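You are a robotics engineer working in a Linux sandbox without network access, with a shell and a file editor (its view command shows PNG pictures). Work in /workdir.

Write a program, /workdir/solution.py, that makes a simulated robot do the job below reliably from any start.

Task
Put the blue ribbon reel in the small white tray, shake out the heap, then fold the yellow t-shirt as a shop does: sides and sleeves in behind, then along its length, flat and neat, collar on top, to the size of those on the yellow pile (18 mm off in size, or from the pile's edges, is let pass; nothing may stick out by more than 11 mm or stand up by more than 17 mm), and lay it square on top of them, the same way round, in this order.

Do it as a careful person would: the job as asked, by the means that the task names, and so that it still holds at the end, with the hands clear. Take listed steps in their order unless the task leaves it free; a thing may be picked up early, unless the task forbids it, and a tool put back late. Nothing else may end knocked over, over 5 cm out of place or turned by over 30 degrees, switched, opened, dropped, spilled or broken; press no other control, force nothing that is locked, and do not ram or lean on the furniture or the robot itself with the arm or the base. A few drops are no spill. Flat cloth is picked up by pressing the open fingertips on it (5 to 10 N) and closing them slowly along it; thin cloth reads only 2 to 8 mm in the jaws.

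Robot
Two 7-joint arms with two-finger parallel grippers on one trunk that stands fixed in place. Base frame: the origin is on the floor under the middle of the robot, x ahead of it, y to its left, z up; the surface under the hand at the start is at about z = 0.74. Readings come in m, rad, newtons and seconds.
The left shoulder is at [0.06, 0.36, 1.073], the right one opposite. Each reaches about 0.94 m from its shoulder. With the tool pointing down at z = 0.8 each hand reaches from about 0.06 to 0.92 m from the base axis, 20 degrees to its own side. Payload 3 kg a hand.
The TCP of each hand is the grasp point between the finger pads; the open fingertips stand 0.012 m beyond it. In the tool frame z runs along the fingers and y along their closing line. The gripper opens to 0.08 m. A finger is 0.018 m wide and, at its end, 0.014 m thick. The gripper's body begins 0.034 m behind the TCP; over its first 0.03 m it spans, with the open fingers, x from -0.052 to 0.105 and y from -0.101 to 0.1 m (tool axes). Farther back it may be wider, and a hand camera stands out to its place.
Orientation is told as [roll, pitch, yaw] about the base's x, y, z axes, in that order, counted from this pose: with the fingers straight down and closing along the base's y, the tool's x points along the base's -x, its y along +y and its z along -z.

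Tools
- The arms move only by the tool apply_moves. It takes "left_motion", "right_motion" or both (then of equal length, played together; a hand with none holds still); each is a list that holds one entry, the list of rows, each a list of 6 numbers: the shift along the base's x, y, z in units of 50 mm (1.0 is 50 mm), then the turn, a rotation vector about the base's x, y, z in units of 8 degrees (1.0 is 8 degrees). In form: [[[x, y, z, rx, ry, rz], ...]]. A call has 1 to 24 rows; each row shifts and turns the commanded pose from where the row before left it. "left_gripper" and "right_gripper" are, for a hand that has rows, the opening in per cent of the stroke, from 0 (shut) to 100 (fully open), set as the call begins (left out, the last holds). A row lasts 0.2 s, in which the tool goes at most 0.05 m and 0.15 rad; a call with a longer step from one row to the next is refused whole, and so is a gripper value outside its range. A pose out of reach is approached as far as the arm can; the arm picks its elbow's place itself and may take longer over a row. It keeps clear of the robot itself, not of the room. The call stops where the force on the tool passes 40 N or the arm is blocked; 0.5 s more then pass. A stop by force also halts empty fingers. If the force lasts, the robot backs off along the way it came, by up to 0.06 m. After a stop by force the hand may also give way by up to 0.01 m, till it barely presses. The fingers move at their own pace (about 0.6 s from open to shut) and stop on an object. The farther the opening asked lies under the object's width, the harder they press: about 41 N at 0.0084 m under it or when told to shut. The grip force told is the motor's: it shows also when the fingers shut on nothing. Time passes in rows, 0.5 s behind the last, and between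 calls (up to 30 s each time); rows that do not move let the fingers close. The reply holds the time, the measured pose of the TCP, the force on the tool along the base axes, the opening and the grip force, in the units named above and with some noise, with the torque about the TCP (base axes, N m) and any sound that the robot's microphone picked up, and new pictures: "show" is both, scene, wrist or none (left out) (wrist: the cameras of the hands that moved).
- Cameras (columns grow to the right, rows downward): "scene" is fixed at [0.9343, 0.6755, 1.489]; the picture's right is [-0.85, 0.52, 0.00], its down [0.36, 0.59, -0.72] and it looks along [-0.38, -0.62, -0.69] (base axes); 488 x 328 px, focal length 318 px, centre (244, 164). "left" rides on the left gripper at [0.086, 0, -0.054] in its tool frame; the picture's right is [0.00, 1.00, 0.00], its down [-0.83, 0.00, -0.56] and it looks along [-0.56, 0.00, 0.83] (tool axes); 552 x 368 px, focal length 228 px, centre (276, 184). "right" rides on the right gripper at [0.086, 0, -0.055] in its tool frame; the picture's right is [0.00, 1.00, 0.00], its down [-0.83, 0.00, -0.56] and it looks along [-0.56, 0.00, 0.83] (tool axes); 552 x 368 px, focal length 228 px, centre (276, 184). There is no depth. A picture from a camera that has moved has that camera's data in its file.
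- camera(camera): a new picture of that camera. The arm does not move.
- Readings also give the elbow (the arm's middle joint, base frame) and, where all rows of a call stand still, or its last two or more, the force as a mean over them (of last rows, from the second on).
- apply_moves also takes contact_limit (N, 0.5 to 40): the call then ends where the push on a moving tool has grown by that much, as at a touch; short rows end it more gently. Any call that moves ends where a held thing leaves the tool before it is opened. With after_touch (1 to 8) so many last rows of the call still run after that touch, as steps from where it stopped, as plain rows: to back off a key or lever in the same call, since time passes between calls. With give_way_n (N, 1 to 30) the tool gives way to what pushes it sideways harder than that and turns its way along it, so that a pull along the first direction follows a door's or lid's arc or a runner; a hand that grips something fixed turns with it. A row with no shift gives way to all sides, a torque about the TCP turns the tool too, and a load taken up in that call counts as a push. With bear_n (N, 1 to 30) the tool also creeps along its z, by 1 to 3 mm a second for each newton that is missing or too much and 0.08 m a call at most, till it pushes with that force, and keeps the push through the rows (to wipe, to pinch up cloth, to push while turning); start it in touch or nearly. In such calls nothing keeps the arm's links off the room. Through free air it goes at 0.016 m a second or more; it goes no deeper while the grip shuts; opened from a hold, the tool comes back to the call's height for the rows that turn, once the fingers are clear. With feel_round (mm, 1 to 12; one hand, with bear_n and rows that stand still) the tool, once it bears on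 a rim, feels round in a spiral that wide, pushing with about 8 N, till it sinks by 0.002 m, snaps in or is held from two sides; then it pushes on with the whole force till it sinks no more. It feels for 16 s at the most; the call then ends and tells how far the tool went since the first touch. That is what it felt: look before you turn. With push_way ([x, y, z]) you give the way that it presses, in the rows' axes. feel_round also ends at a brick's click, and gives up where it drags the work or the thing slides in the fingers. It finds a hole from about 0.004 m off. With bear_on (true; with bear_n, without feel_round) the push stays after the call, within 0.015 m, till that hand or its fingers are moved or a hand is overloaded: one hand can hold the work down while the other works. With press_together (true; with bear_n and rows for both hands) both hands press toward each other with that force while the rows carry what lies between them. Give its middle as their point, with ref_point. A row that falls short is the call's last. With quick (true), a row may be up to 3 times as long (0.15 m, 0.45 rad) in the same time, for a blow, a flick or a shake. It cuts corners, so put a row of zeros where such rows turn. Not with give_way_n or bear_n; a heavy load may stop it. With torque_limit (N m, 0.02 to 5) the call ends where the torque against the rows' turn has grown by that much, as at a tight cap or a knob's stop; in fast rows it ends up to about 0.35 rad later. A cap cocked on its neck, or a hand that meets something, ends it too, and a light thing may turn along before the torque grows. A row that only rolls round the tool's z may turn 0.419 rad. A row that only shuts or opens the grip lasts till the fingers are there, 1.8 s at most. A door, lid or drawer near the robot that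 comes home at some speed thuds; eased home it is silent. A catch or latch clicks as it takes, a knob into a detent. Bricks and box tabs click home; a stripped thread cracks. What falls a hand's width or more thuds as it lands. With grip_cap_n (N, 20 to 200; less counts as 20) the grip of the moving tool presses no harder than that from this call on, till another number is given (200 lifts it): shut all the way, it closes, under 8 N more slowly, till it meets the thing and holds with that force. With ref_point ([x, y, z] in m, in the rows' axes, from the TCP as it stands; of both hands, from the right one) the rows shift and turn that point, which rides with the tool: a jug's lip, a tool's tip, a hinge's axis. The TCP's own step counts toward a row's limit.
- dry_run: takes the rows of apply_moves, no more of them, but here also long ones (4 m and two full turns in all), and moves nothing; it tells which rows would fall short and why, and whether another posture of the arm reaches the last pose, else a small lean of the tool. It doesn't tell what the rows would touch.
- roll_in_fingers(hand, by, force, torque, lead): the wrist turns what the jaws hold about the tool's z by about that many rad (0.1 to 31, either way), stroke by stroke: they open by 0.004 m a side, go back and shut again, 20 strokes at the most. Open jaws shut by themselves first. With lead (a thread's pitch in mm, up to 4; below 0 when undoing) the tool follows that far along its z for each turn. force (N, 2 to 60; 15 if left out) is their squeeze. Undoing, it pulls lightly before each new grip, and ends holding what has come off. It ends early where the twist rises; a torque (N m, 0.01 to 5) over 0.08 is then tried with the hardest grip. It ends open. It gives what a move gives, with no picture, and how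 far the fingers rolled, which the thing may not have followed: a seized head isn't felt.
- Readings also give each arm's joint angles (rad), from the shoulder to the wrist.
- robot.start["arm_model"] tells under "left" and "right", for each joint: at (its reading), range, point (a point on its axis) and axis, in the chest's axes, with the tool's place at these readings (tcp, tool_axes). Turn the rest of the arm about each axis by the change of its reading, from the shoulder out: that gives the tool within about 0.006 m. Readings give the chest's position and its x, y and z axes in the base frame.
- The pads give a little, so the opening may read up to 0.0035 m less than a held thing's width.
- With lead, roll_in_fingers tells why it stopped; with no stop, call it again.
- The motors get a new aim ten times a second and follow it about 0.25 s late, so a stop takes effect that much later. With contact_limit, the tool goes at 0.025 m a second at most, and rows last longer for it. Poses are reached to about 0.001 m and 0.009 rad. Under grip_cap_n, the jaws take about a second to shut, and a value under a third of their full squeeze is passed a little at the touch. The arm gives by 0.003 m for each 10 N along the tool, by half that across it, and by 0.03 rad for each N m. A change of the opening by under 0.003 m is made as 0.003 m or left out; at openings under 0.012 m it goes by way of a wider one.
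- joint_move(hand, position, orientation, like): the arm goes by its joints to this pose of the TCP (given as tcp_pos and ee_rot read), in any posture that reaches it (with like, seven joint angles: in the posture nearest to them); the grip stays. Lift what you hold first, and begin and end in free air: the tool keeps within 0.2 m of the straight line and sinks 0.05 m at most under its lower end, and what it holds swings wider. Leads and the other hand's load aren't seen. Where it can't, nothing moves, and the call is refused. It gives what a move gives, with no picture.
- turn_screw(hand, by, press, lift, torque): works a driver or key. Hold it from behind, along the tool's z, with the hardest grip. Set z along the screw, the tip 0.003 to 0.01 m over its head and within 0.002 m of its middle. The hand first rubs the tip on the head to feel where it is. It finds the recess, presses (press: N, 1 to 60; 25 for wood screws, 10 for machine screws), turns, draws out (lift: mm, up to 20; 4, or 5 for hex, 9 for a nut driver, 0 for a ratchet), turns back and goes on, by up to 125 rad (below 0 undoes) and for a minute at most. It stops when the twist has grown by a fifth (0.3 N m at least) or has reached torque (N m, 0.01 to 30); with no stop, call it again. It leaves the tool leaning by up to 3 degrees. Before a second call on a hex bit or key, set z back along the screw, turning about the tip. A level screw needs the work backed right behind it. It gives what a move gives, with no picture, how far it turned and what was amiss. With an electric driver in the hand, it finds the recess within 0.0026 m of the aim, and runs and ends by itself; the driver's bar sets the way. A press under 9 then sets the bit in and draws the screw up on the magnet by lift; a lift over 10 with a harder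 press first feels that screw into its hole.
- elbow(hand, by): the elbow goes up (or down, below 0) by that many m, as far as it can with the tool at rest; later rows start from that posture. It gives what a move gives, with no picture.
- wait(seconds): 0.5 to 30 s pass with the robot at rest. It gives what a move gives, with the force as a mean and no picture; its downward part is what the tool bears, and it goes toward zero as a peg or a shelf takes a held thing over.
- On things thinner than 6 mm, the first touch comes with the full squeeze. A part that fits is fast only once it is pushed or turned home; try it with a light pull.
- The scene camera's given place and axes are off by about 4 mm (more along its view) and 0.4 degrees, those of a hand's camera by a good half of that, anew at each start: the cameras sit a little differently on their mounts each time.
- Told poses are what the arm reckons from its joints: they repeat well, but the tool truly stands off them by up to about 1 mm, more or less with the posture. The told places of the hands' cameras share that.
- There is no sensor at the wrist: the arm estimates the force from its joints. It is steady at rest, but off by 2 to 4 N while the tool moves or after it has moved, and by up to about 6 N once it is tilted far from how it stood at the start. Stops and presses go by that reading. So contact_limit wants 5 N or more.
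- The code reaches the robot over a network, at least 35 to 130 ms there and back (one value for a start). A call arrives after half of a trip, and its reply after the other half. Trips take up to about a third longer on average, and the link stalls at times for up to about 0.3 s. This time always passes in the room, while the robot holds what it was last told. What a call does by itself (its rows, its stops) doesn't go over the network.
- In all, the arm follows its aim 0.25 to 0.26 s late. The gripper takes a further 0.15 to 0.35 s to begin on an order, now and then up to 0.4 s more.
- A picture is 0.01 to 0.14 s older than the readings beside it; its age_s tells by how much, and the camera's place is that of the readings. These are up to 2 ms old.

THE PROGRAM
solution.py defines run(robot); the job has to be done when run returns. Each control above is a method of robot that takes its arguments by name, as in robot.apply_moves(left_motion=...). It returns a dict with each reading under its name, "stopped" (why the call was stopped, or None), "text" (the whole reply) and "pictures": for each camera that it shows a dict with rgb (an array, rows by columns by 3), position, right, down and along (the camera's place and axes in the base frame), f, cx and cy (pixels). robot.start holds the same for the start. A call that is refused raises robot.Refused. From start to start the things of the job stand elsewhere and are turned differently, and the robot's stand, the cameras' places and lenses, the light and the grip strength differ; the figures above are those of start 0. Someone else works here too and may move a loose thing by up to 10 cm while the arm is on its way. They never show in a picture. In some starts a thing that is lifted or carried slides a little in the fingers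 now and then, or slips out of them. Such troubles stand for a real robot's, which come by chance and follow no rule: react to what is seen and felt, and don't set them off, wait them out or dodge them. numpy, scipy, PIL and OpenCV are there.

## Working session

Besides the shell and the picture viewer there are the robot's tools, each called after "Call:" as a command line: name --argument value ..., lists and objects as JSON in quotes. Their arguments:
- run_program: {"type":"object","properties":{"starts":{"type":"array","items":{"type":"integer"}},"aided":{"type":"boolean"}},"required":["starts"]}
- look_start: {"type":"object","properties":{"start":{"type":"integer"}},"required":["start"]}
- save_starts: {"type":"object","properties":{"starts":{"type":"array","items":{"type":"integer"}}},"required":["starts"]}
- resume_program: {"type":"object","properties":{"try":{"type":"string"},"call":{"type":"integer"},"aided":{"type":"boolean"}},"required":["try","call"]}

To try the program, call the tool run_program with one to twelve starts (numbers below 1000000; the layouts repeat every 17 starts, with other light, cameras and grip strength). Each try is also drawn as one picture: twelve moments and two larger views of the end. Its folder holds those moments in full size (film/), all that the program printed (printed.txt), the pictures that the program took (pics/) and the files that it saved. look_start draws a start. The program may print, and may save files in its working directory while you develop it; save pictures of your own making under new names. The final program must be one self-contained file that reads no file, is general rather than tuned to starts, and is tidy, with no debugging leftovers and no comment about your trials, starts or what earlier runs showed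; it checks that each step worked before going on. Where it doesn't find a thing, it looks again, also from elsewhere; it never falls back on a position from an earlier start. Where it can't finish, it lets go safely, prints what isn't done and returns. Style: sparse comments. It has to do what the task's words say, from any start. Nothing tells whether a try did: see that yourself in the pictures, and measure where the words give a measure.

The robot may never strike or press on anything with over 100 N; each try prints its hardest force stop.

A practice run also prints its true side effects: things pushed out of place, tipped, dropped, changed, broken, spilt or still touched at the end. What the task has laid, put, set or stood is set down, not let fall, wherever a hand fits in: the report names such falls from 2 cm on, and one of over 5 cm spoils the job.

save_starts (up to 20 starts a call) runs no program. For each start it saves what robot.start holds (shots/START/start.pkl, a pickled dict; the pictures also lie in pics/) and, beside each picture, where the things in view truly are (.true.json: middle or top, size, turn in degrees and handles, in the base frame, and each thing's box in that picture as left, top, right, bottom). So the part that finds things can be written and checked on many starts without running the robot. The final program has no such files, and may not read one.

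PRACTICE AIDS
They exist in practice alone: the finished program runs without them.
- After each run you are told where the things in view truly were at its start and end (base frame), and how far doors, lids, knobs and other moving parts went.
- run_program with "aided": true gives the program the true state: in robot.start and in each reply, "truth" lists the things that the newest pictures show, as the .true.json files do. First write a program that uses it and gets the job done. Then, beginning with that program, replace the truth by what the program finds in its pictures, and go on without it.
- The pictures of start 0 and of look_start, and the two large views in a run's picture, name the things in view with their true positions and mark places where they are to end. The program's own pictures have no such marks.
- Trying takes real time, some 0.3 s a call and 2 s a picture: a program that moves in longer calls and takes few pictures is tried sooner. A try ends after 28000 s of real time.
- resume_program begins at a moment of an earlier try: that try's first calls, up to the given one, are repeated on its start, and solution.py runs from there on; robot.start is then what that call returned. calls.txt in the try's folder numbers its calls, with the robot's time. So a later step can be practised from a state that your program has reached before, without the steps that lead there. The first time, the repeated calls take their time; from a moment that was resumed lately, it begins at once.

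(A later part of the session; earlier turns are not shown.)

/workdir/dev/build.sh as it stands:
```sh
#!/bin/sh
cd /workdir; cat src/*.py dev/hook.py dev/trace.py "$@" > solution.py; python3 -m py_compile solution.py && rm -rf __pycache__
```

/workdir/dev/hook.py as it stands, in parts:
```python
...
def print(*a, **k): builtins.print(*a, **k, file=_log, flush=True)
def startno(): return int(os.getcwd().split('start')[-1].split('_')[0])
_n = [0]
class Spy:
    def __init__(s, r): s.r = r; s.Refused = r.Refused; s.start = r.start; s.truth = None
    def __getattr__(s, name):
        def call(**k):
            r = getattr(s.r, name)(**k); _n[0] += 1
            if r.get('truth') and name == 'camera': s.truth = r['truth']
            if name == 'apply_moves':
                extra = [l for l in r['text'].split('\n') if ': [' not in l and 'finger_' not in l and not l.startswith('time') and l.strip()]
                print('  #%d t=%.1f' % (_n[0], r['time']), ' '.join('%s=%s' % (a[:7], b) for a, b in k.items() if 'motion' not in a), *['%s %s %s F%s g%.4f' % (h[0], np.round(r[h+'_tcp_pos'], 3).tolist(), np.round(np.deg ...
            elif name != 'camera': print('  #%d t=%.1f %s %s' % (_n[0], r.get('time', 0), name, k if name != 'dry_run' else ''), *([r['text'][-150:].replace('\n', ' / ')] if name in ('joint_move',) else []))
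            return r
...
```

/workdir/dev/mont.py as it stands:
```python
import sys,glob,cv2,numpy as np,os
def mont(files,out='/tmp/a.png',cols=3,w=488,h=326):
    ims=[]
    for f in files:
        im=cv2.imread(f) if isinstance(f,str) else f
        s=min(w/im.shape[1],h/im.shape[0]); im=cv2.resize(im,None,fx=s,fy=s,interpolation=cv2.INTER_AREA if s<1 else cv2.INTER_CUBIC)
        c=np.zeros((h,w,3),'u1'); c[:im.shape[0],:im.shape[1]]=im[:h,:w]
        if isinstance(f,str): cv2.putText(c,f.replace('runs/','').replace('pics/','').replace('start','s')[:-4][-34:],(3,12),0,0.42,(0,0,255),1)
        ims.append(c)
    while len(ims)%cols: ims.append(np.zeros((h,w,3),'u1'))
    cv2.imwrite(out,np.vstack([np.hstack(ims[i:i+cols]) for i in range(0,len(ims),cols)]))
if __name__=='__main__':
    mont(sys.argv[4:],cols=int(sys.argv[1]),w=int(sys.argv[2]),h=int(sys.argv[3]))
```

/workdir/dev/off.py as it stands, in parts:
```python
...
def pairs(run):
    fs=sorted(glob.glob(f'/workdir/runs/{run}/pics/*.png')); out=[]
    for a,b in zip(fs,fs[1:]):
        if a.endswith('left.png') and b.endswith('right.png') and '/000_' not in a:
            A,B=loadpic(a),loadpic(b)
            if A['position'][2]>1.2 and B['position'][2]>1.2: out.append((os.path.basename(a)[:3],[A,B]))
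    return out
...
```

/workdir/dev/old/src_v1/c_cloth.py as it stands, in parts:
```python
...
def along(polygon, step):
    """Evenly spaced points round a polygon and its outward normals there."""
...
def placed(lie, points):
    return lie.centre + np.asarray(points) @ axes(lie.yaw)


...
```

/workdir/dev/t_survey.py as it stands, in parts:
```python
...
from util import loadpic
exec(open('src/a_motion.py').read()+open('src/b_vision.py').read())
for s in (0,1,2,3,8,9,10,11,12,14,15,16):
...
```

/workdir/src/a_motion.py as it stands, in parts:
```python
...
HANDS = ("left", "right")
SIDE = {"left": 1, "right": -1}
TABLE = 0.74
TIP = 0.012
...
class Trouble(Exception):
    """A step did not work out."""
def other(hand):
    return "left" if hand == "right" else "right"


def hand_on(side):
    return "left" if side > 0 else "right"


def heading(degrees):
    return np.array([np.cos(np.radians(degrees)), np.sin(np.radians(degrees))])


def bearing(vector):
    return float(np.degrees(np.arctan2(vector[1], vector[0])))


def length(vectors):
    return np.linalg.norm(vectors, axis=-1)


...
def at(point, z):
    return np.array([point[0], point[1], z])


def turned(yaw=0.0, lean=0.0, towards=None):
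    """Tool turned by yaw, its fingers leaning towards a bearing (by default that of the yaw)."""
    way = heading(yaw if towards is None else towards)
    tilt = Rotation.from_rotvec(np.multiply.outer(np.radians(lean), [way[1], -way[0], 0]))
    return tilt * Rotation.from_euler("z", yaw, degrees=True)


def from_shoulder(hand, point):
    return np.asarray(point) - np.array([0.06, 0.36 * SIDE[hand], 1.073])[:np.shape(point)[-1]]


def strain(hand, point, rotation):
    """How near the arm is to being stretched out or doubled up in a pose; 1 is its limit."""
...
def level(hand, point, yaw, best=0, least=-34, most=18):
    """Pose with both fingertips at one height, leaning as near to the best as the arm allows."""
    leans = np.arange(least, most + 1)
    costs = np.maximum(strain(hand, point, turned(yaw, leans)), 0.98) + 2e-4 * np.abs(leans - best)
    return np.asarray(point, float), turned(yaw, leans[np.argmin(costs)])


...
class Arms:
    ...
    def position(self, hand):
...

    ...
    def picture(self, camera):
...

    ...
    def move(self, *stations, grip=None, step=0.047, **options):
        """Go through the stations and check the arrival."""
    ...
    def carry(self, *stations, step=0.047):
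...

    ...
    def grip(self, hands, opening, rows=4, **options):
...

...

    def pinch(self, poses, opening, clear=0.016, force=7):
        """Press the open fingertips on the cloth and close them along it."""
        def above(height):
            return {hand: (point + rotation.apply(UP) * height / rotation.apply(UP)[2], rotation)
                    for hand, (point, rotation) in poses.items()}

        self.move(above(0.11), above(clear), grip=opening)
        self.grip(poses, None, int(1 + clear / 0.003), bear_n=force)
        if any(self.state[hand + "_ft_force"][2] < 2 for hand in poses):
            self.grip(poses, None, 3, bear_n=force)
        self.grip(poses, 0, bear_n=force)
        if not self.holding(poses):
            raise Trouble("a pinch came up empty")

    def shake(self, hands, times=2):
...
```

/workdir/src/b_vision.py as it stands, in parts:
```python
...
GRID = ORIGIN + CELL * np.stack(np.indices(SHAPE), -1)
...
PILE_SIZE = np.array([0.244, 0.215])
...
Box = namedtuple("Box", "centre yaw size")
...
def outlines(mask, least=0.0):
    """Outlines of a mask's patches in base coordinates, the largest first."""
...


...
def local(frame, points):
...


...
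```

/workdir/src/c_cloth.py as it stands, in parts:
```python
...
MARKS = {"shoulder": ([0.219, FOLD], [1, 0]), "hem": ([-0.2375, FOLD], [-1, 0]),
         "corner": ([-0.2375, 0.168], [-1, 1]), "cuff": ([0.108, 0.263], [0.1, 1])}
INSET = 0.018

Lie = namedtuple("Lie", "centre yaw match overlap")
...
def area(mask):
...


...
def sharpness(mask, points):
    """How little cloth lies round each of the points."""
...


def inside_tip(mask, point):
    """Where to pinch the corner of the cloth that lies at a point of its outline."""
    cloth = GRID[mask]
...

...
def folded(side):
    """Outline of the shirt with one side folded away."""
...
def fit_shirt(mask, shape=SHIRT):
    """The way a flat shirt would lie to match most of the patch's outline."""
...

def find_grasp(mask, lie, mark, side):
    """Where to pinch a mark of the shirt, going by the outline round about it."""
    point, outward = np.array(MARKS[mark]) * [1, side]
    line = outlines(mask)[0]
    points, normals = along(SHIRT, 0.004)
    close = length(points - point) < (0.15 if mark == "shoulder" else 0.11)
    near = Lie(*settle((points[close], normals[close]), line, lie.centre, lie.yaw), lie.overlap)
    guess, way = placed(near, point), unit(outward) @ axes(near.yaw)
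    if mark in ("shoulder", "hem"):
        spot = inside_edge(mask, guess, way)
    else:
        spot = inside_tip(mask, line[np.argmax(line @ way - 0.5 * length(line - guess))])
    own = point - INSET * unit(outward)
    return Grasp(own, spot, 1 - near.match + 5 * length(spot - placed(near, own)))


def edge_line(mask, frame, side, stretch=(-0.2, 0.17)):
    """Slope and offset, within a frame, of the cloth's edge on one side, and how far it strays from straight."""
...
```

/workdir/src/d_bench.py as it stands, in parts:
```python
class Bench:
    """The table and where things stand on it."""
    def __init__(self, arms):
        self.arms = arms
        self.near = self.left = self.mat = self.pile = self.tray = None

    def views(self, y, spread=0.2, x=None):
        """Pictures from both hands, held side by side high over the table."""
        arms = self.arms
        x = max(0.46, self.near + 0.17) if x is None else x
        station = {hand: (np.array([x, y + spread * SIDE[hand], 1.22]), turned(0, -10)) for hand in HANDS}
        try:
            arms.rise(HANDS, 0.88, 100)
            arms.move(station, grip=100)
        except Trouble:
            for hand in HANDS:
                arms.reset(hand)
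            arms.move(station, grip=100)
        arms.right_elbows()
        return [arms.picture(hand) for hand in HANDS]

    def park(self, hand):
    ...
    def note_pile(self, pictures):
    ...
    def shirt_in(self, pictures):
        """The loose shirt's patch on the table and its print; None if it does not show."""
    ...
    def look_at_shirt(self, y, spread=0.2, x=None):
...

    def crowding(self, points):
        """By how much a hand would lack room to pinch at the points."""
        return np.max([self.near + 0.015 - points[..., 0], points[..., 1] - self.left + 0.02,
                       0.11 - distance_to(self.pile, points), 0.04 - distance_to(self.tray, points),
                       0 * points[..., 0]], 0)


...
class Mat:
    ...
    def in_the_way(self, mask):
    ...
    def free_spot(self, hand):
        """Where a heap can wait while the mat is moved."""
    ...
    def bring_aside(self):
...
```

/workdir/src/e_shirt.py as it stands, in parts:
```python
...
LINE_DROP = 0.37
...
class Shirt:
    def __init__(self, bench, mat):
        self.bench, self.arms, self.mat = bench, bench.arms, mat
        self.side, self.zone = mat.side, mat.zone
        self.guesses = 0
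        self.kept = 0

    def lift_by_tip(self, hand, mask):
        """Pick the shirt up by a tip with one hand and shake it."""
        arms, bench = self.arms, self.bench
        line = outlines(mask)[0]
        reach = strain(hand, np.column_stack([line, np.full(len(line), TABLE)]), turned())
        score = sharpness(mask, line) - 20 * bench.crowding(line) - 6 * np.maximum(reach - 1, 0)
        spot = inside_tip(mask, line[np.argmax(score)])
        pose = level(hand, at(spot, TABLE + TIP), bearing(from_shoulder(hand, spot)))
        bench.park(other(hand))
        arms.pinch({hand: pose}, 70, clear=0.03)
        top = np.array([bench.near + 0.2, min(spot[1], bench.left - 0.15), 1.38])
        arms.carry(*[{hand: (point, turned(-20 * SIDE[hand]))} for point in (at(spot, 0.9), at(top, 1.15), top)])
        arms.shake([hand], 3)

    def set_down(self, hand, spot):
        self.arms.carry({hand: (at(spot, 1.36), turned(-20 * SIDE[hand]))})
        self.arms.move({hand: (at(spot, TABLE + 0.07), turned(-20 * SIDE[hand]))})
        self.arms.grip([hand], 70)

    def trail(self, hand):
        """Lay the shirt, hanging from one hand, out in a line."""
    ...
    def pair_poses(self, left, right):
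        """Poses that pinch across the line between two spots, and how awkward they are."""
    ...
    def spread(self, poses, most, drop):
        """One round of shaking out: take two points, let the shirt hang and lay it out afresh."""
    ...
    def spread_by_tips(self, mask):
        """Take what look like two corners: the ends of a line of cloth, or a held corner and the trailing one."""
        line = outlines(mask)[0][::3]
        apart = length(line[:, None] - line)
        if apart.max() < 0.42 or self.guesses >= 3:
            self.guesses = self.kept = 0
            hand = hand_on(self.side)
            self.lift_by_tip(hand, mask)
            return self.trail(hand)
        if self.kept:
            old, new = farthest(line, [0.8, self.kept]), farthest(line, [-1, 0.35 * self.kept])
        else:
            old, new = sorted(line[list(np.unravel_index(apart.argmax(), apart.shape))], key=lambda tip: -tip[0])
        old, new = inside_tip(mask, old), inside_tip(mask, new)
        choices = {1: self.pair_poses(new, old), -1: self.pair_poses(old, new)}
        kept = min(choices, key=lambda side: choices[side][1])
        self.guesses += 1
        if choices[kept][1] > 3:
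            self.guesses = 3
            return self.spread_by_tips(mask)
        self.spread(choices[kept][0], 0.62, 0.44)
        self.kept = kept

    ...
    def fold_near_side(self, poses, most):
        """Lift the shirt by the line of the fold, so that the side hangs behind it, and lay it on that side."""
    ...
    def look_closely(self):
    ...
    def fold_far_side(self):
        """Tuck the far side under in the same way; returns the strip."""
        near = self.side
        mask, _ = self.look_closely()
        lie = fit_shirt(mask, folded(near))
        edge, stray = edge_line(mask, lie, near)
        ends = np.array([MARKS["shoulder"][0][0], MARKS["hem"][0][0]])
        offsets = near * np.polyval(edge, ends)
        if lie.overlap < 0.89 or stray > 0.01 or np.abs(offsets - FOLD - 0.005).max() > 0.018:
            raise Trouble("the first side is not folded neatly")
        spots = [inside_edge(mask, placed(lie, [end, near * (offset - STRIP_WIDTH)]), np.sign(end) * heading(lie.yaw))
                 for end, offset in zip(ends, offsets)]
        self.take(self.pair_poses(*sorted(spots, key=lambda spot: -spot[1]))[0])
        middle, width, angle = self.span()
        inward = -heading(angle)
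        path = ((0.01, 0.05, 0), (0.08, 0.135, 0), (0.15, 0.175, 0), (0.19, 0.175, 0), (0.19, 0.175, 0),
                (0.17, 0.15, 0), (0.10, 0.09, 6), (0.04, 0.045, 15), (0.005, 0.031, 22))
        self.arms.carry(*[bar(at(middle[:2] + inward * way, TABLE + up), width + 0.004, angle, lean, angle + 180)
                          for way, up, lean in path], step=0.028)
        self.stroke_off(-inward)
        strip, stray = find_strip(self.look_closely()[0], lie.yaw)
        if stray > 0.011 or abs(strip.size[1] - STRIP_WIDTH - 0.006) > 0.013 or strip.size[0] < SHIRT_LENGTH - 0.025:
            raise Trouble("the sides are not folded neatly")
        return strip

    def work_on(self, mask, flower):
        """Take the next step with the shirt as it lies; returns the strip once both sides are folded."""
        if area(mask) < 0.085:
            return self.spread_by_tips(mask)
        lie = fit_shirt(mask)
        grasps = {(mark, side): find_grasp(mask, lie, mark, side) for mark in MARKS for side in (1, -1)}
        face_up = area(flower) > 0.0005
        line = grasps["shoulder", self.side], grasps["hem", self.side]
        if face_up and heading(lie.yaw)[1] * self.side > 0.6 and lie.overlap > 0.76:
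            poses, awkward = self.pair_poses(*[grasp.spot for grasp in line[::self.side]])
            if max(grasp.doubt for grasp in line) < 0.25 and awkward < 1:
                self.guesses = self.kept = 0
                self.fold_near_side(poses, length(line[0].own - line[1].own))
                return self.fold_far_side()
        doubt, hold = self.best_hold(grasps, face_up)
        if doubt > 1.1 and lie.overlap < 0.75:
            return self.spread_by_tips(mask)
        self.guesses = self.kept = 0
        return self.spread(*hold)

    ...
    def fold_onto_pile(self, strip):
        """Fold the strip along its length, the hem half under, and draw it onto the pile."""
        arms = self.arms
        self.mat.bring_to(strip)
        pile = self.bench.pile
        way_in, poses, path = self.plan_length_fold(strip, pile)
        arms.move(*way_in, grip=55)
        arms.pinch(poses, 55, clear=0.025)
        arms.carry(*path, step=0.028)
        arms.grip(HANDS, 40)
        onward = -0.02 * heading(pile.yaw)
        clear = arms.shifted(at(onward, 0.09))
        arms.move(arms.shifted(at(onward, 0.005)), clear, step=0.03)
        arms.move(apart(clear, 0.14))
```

```bash
cd /workdir && python3 - <<'E'
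def sub(p,a,b):
    s=open(p).read(); assert s.count(a)==1,(p,a,s.count(a)); open(p,'w').write(s.replace(a,b))
sub('src/a_motion.py','''    def pinch(self, poses, opening, clear=0.016, force=7):''','''    def pinch(self, poses, opening, clear=0.011, force=7):''')
sub('src/a_motion.py','''        self.move(above(0.11), above(clear), grip=opening)
        self.grip(poses, None, int(1 + clear / 0.003), bear_n=force)
        if any(self.state[hand + "_ft_force"][2] < 2 for hand in poses):
            self.grip(poses, None, 3, bear_n=force)
        self.grip(poses, 0, bear_n=force)
''','''        self.move(above(0.11), above(clear + 0.025), above(clear + 0.01), above(clear), grip=opening)
        for _ in range(4):
            self.grip(poses, None, bear_n=force)
            if all(self.state[hand + "_ft_force"][2] > 4 or self.position(hand)[2] < point[2] + 0.004
                   for hand, (point, _) in poses.items()):
                break
        self.grip(poses, 0, bear_n=force)
''')
sub('src/d_bench.py','''        self.near = self.left = self.mat = self.pile = self.tray = None
''','''        self.near = self.left = self.mat = self.pile = self.tray = self.eyes = None
''')
sub('src/d_bench.py','''        return [arms.picture(hand) for hand in HANDS]
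''','''        pictures = [arms.picture(hand) for hand in HANDS]
        self.eyes = [picture["position"][:2] for picture in pictures]
        return pictures
''')
sub('src/d_bench.py','''    def crowding(self, points):''','''    def hidden(self, points, normals):
        """How far an outline faces away from the cameras, where it may be no more than a heap's skyline."""
        rays = points - np.array(self.eyes)[:, None]
        return np.maximum(np.sum(rays * normals, -1).min(0), 0)

    def crowding(self, points):''')
s=open('src/e_shirt.py').read()
a=s.index('    def lift_by_tip'); b=s.index('    def set_down')
s=s[:a]+'''    def lift_by_tip(self, mask):
        """Pick the shirt up by a tip with one hand and shake it; returns that hand."""
        arms, bench = self.arms, self.bench
        line, normals = along(outlines(mask)[0], 0.003)
        merit = sharpness(mask, line) - 20 * bench.crowding(line) - 1.5 * bench.hidden(line, normals)
        for spot in self.misses:
            merit -= 0.5 * (length(line - spot) < 0.05)
        tips = np.column_stack([line, np.full(len(line), TABLE)])
        scores = {hand: merit - 6 * np.maximum(strain(hand, tips, turned()) - 1, 0) + 0.15 * SIDE[hand] * self.side
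                  for hand in HANDS}
        hand = max(HANDS, key=lambda hand: scores[hand].max())
        spot = inside_tip(mask, line[np.argmax(scores[hand])])
        self.misses.append(spot)
        bench.park(other(hand))
        arms.pinch({hand: level(hand, at(spot, TABLE + TIP), bearing(from_shoulder(hand, spot)))}, 70)
        top = np.array([bench.near + 0.2, min(spot[1], bench.left - 0.15), 1.38])
        arms.carry(*[{hand: (point, turned(-20 * SIDE[hand]))} for point in (at(spot, 0.9), at(top, 1.15), top)])
        arms.shake([hand], 3)
        self.misses.clear()
        return hand

'''+s[b:]
open('src/e_shirt.py','w').write(s)
sub('src/e_shirt.py','''        self.kept = 0

    def lift_by_tip''','''        self.kept = 0
        self.turned_up = False
        self.misses = []

    def lift_by_tip''')
sub('src/e_shirt.py','''            hand = hand_on(self.side)
            self.lift_by_tip(hand, mask)
            return self.trail(hand)
''','''            return self.trail(self.lift_by_tip(mask))
''')
sub('src/e_shirt.py','''        hand = hand_on(self.side)
        for _ in range(4):
            mask, _ = self.bench.look_at_shirt(0.1, 0.25)
            if not self.mat.in_the_way(mask):
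                break
            try:
                self.lift_by_tip(hand, mask)
                self.set_down(hand, self.mat.free_spot(hand))
            except Trouble as trouble:
                print("Trying the heap again:", trouble)
                self.arms.grip([hand], 70)
        self.mat.bring_aside()
''','''        for _ in range(8):
            mask, _ = self.bench.look_at_shirt(0.1, 0.25)
            if not self.mat.in_the_way(mask):
                return self.mat.bring_aside()
            try:
                hand = self.lift_by_tip(mask)
                self.set_down(hand, self.mat.free_spot(hand))
            except Trouble as trouble:
                print("Trying the heap again:", trouble)
                self.arms.grip(HANDS, 70)
        raise Trouble("the heap could not be moved")
''')
sub('src/e_shirt.py','''        face_up = area(flower) > 0.0005
        line = grasps["shoulder", self.side], grasps["hem", self.side]
        if face_up and heading(lie.yaw)[1] * self.side > 0.6 and lie.overlap > 0.76:
            poses, awkward = self.pair_poses(*[grasp.spot for grasp in line[::self.side]])
            if max(grasp.doubt for grasp in line) < 0.25 and awkward < 1:
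                self.guesses = self.kept = 0
                self.fold_near_side(poses, length(line[0].own - line[1].own))
                return self.fold_far_side()
''','''        face_up = shows_print(flower, lie) or turned_up
        line = grasps["shoulder", self.side], grasps["hem", self.side]
        poses, awkward = self.pair_poses(*[grasp.spot for grasp in line[::self.side]])
        if max(grasp.doubt for grasp in line) < 0.3 and awkward < 1 and lie.overlap > 0.68:
            self.guesses = self.kept = 0
            width = length(line[0].own - line[1].own)
            if face_up:
                self.fold_near_side(poses, width)
                return self.fold_far_side()
            self.spread(poses, width, LINE_DROP)
            self.turned_up = True
            return None
''')
sub('src/e_shirt.py','''        if area(mask) < 0.085:
            return self.spread_by_tips(mask)
''','''        turned_up, self.turned_up = self.turned_up, False
        if area(mask) < 0.085:
            return self.spread_by_tips(mask)
''')
sub('src/e_shirt.py','''        mask, _ = self.look_closely()
        lie = fit_shirt(mask, folded(near))
        edge, stray = edge_line(mask, lie, near)
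''','''        mask, flower = self.look_closely()
        lie = fit_shirt(mask, folded(near))
        if not shows_print(flower, lie):
            raise Trouble("the shirt does not lie face up")
        edge, stray = edge_line(mask, lie, near)
''')
sub('src/e_shirt.py','''        arms.pinch(poses, 55, clear=0.025)''','''        arms.pinch(poses, 55, clear=0.016)''')
sub('src/c_cloth.py','''def find_grasp(''','''def shows_print(flower, lie):
    return area(flower & (length(GRID - placed(lie, PRINT)) < 0.06)) > 0.0001


def find_grasp(''')
sub('src/c_cloth.py','''INSET = 0.018
''','''PRINT = np.array([0.095, 0.0])
INSET = 0.018
''')
E
cat > /tmp/p.py <<'E'
exec(open('/workdir/dev/off.py').read())
class A: pass
for run,near,left,tray in (('030_start0',.3,.53,(.67,-.47)),('020_start9',.25,.53,(.64,-.47))):
    for n,P in pairs(run):
        b=Bench(A()); b.near,b.left=near,left; b.tray=Box(np.array(tray),0,np.array([.12,.12]))
        if not b.note_pile(P): b.mat=b.pile=Box(np.array([.45,-.9]),0,PILE_SIZE)
        f=b.shirt_in(P)
        if not f: continue
        mask,fl=f
        if area(mask)<0.07: continue
        class M: side=1; zone=.15
        S=Shirt(b,M)
        lie=fit_shirt(mask); G={(m,s):find_grasp(mask,lie,m,s) for m in MARKS for s in (1,-1)}
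        print(run,n,'yaw %.0f ov %.2f fl %.4f'%(lie.yaw,lie.overlap,area(fl)),local(lie,GRID[fl].mean(0)).round(3) if fl.any() else None,shows_print(fl,lie),'%.2f %.2f'%(G['shoulder',1].doubt,G['hem',1].doubt),'awk %.2f'%S.pair_poses(G['shoulder',1].spot,G['hem',1].spot)[1])
E
python3 /tmp/p.py
```

```text
030_start0 076 yaw -39 ov 0.39 fl 0.0000 None False 0.07 1.09 awk 11.85
030_start0 095 yaw -8 ov 0.71 fl 0.0000 None False 1.09 0.00 awk 1.90
030_start0 111 yaw 180 ov 0.90 fl 0.0038 [0.081 0.005] True 0.02 0.01 awk 0.18
030_start0 132 yaw 93 ov 0.72 fl 0.0000 None False 0.02 0.01 awk 0.00
030_start0 151 yaw 91 ov 0.76 fl 0.0003 [0.068 0.033] True 0.01 0.01 awk 0.00
030_start0 166 yaw 89 ov 0.75 fl 0.0000 None False 0.00 0.00 awk 0.00
030_start0 181 yaw 89 ov 0.76 fl 0.0004 [0.071 0.047] True 0.01 0.00 awk 0.00
030_start0 197 yaw 88 ov 0.74 fl 0.0000 None False 0.00 0.01 awk 0.00
030_start0 212 yaw 88 ov 0.75 fl 0.0003 [0.067 0.06 ] False 0.01 0.00 awk 0.00
030_start0 229 yaw 86 ov 0.74 fl 0.0000 None False 0.03 0.01 awk 0.01
030_start0 244 yaw 86 ov 0.72 fl 0.0002 [0.07 0.07] False 0.01 0.01 awk 0.01
030_start0 259 yaw 85 ov 0.71 fl 0.0000 None False 0.05 0.00 awk 0.01
030_start0 275 yaw 83 ov 0.70 fl 0.0009 [0.074 0.076] False 0.02 0.01 awk 0.01
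030_start0 290 yaw 85 ov 0.69 fl 0.0000 None False 0.04 0.01 awk 0.01
020_start9 151 yaw 91 ov 0.81 fl 0.0043 [ 0.085 -0.   ] True 0.01 0.01 awk 0.00
020_start9 167 yaw 90 ov 0.54 fl 0.0041 [0.09  0.084] True 0.26 0.01 awk 0.59
```

```bash
cd /workdir && sed -i 's/PRINT = np.array(\[0.095, 0.0\])/PRINT = np.array([0.082, 0.0])/; s/placed(lie, PRINT)) < 0.06/placed(lie, PRINT)) < 0.085/' src/c_cloth.py && python3 - <<'E'
p='/workdir/dev/hook.py'; s=open(p).read()
s=s.replace("            r = getattr(s.r, name)(**k); _n[0] += 1\n","            if time.time() - _T0 > LIMIT[0] and name == 'camera': raise RuntimeError('dev time limit')\n            r = getattr(s.r, name)(**k); _n[0] += 1\n")
s=s.replace("_n = [0]\n","_n = [0]; LIMIT = [2500]\n")
s=s.replace("and not l.startswith('time') and l.strip()","and not l.startswith('time') and not l.startswith('stops so far') and l.strip()")
open(p,'w').write(s)
E
dev/build.sh
```

```text
(no output)
```

Call:
run_program --starts '[0,12]' --aided true

```text
start 0: the program ran to its end; ended at 291 s after 133 calls; force stops 1, the hardest at 40 N; side effects: tee board was pushed out of place; class tee is still touched; picture: runs/031_start0/film.png
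truly, at the start (base frame, m): blue ribbon reel middle [0.455, 0.069, 0.8], turned -93.0 degrees; small white tray top [0.671, -0.472, 0.744], turned -53.0 degrees; yellow t-shirt middle [0.749, 0.419, 0.775], its own corners (two of the hem, then the upper outer ends) [[0.81, 0.44, 0.741], [0.756, 0.396, 0.741], [0.645, 0.437, 0.742], [0.727, 0.46, 0.741]], the middle of its top edge [0.734, 0.441, 0.817], 17% lying open; folded yellow t-shirt middle [0.521, 0.065, 0.779], turned -93.0 degrees; folded yellow t-shirt middle [0.527, 0.064, 0.758], turned -94.0 degrees; grey pile mat middle [0.525, 0.065, 0.744], turned -93.0 degrees; small white tray middle [0.671, -0.472, 0.75], turned -53.0 degrees
truly, at the end (base frame, m): blue ribbon reel middle [0.672, -0.472, 0.755], turned -151.0 degrees; small white tray top [0.671, -0.472, 0.744], turned -53.0 degrees; yellow t-shirt middle [0.467, 0.217, 0.759], its own corners (two of the hem, then the upper outer ends) [[0.376, 0.077, 0.743], [0.539, 0.006, 0.742], [0.425, 0.314, 0.748], [0.5, 0.31, 0.741]], the middle of its top edge [0.467, 0.402, 0.742], 46% lying open

start 12: the program ran to its end; ended at 100 s after 57 calls; force stops 0; side effects: class tee on the floor; tee board was pushed out of place; picture: runs/031_start12/film.png
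truly, at the start (base frame, m): blue ribbon reel middle [0.543, 0.075, 0.8], turned -71.0 degrees; small white tray top [0.768, -0.56, 0.744], turned -106.0 degrees; yellow t-shirt middle [0.654, -0.253, 0.776], its own corners (two of the hem, then the upper outer ends) [[0.581, -0.249, 0.743], [0.666, -0.231, 0.76], [0.67, -0.354, 0.741], [0.6, -0.176, 0.741]], the middle of its top edge [0.747, -0.3, 0.742], 17% lying open; folded yellow t-shirt middle [0.606, 0.095, 0.779], turned -71.0 degrees; folded yellow t-shirt middle [0.613, 0.103, 0.758], turned -72.0 degrees; grey pile mat middle [0.61, 0.097, 0.744], turned -71.0 degrees
truly, at the end (base frame, m): blue ribbon reel middle [0.767, -0.56, 0.755], turned -129.0 degrees; small white tray top [0.769, -0.56, 0.744], turned -106.0 degrees; yellow t-shirt middle [0.36, 0.136, 0.018], its own corners (two of the hem, then the upper outer ends) [[0.429, 0.291, 0.002], [0.485, 0.015, 0.011], [0.502, -0.005, 0.016], [0.247, 0.194, 0.001]], the middle of its top edge [0.28, 0.144, 0.046], 32% lying open
```

```bash
cd /workdir; sed -n '/> make_room/,$p' runs/031_start12/log.txt | grep -v 'TRUE.*mat\|^= pile' | cut -c1-260; python3 dev/mont.py 5 380 228 runs/031_start12/v*.png runs/031_start0/v*.png
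```

```text
> make_room real 52
  #25 t=36.7 left_gr=100.0 right_g=100.0 l [0.569, 0.349, 1.22] [0, 10, 0] F[2.8, -0.5, 0.9] g0.0800 r [0.57, -0.151, 1.22] [0, 10, -1] F[0.2, -1.5, -0.1] g0.0795  
TRUE  yellow t-shirt {'own_corners': [[0.581, -0.249, 0.743], [0.666, -0.231, 0.76], [0.67, -0.354, 0.741], [0.6, -0.176, 0.741]], 'neck': [0.747, -0.3, 0.742], 'lies_open': 0.17, 'top_z': 0.872, 'centre': [0.654, -0.253, 0.776], 'corners': [[0.548, -0.228, 0.
> lift_by_tip mask(0.030) real 56
  #28 t=39.8  r [0.439, -0.499, 1.08] [0, 0, 1] F[1.6, -0.8, 0.4] g0.0795  
  #29 t=44.1 left_gr=70.0 l [0.603, -0.174, 0.763] [0, 0, -45] F[0.6, -0.9, 3.8] g0.0560  
  #30 t=45.5 bear_n=7 l [0.603, -0.175, 0.761] [0, 0, -45] F[0.5, -0.2, 5.7] g0.0560  
  #31 t=48.7 bear_n=7 left_gr=0.0 l [0.603, -0.176, 0.76] [0, 0, -45] F[0.4, -2.2, 7.4] g0.0052  
  #32 t=52.3  l [0.6, -0.173, 1.377] [-20, -36, -13] F[3.0, -2.5, -0.3] g0.0049  
  #33 t=56.8 quick=True l [0.6, -0.173, 1.377] [-20, -36, -13] F[1.2, -1.7, 0.0] g0.0046  
> set_down left [0.56, 0.32] real 151
  #34 t=59.5  l [0.56, 0.32, 1.36] [0, 0, -20] F[1.8, -1.6, 1.6] g0.0046  
  #35 t=62.5  l [0.56, 0.32, 0.81] [0, 0, -20] F[0.2, -0.5, 3.7] g0.0046  
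  #36 t=64.7 left_gr=70.0 l [0.56, 0.32, 0.809] [0, 0, -20] F[0.2, -0.9, 2.9] g0.0560  
  #37 t=65.7 left_gr=100.0 l [0.56, 0.32, 0.88] [0, 0, -20] F[1.9, -0.5, 1.7] g0.0800  
  #38 t=68.8 left_gr=100.0 right_g=100.0 l [0.57, 0.35, 1.22] [0, 10, 0] F[1.0, -0.3, 1.3] g0.0800 r [0.57, -0.151, 1.22] [0, 10, 0] F[0.0, -0.5, -0.5] g0.0795  
TRUE  yellow t-shirt {'own_corners': [[0.561, 0.368, 0.763], [0.561, 0.231, 0.741], [0.573, 0.329, 0.741], [0.554, 0.362, 0.798]], 'neck': [0.59, 0.353, 0.754], 'lies_open': 0.14, 'top_z': 0.834, 'centre': [0.573, 0.314, 0.773], 'corners': [[0.489, 0.321, 0.75
> bring Box([0.54, -0.33],90.0,[0.3, 0.25]) 0.020 6 real 222
> slide Box([0.54, -0.159],90.0,[0.3, 0.25]) Box([0.54, -0.33],90.0,[0.3, 0.25]) real 222
  #41 t=74.9 left_gr=35.0 right_g=35.0 l [0.718, 0.273, 0.78] [0, -11, -116] F[1.8, -0.4, -0.7] g0.0284 r [0.505, -0.078, 0.781] [0, -11, 64] F[-0.6, -3.1, -1.5] g0.0284  
  #42 t=76.1  l [0.718, 0.274, 0.755] [0, -11, -116] F[1.1, -0.6, 2.4] g0.0284 r [0.506, -0.08, 0.755] [0, -11, 64] F[0.6, -1.2, 0.5] g0.0284  
  #43 t=81.6  l [0.415, -0.007, 0.755] [0, -11, -45] F[0.4, 5.5, 5.1] g0.0290 r [0.665, -0.31, 0.756] [0, -11, 136] F[1.3, -4.4, 1.4] g0.0287  
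  #44 t=83.8  l [0.415, -0.18, 0.754] [0, -11, -45] F[-2.5, 5.2, 4.9] g0.0287 r [0.664, -0.48, 0.756] [0, -11, 135] F[0.3, -1.3, 0.3] g0.0284  
  #45 t=86.1  l [0.388, -0.154, 0.906] [0, -11, -45] F[2.3, 0.1, 1.3] g0.0284 r [0.692, -0.507, 0.904] [0, -11, 135] F[0.2, -1.6, -0.4] g0.0284  
> look_at_pile [0.54, -0.33] real 301
  #46 t=90.5 left_gr=100.0 right_g=100.0 l [0.54, -0.09, 1.219] [-2, 8, 0] F[2.5, -0.3, 1.8] g0.0800 r [0.54, -0.41, 1.219] [0, 10, 0] F[0.8, -2.0, -1.1] g0.0800  
TRUE  yellow t-shirt {'own_corners': [[0.429, 0.291, 0.002], [0.485, 0.015, 0.011], [0.502, -0.005, 0.016], [0.247, 0.194, 0.001]], 'neck': [0.28, 0.144, 0.046], 'lies_open': 0.32, 'top_z': 0.078, 'centre': [0.36, 0.136, 0.018], 'corners': [[0.207, 0.229, 0.02
  #49 t=93.6 left_gr=100.0 right_g=100.0 l [0.569, 0.349, 1.221] [-1, 10, 0] F[-0.1, -1.4, 2.7] g0.0800 r [0.569, -0.05, 1.22] [0, 10, 0] F[0.9, -2.1, -0.2] g0.0800  
TRUE  yellow t-shirt {'own_corners': [[0.429, 0.291, 0.002], [0.485, 0.015, 0.011], [0.502, -0.005, 0.016], [0.247, 0.194, 0.001]], 'neck': [0.28, 0.144, 0.046], 'lies_open': 0.32, 'top_z': 0.078, 'centre': [0.36, 0.136, 0.018], 'corners': [[0.207, 0.229, 0.02
  #52 t=95.5 left_gr=100.0 right_g=100.0 l [0.571, 0.38, 1.22] [0, 10, 0] F[1.3, -0.4, 1.6] g0.0800 r [0.571, -0.18, 1.22] [0, 10, 0] F[0.5, -1.3, -0.5] g0.0800  
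TRUE  yellow t-shirt {'own_corners': [[0.429, 0.291, 0.002], [0.485, 0.015, 0.011], [0.502, -0.005, 0.016], [0.247, 0.194, 0.001]], 'neck': [0.28, 0.144, 0.046], 'lies_open': 0.32, 'top_z': 0.078, 'centre': [0.36, 0.136, 0.018], 'corners': [[0.207, 0.229, 0.02
  #55 t=99.2 left_gr=100.0 right_g=100.0 l [0.57, 0.03, 1.22] [0, 10, 0] F[1.8, 1.0, 1.0] g0.0800 r [0.57, -0.528, 1.221] [0, 10, 0] F[-0.3, -1.5, 0.7] g0.0800  
TRUE  yellow t-shirt {'own_corners': [[0.429, 0.291, 0.002], [0.485, 0.015, 0.011], [0.502, -0.005, 0.016], [0.247, 0.194, 0.001]], 'neck': [0.28, 0.144, 0.046], 'lies_open': 0.32, 'top_z': 0.078, 'centre': [0.36, 0.136, 0.018], 'corners': [[0.207, 0.229, 0.02
Traceback (most recent call last):
  File "solution.py", line 1291, in run
    try: _run(Spy(robot))
         ~~~~^^^^^^^^^^^^
  File "solution.py", line 1197, in run
    strip = shirt.shake_out_and_fold_sides()
  File "solution.py", line 1127, in shake_out_and_fold_sides
    mask, flower = self.bench.look_at_shirt(self.zone)
                   ~~~~~~~~~~~~~~~~~~~~~~~~^^^^^^^^^^^
  File "solution.py", line 672, in look_at_shirt
    raise Trouble("the shirt was not found")
<run_path>.Trouble: the shirt was not found
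```

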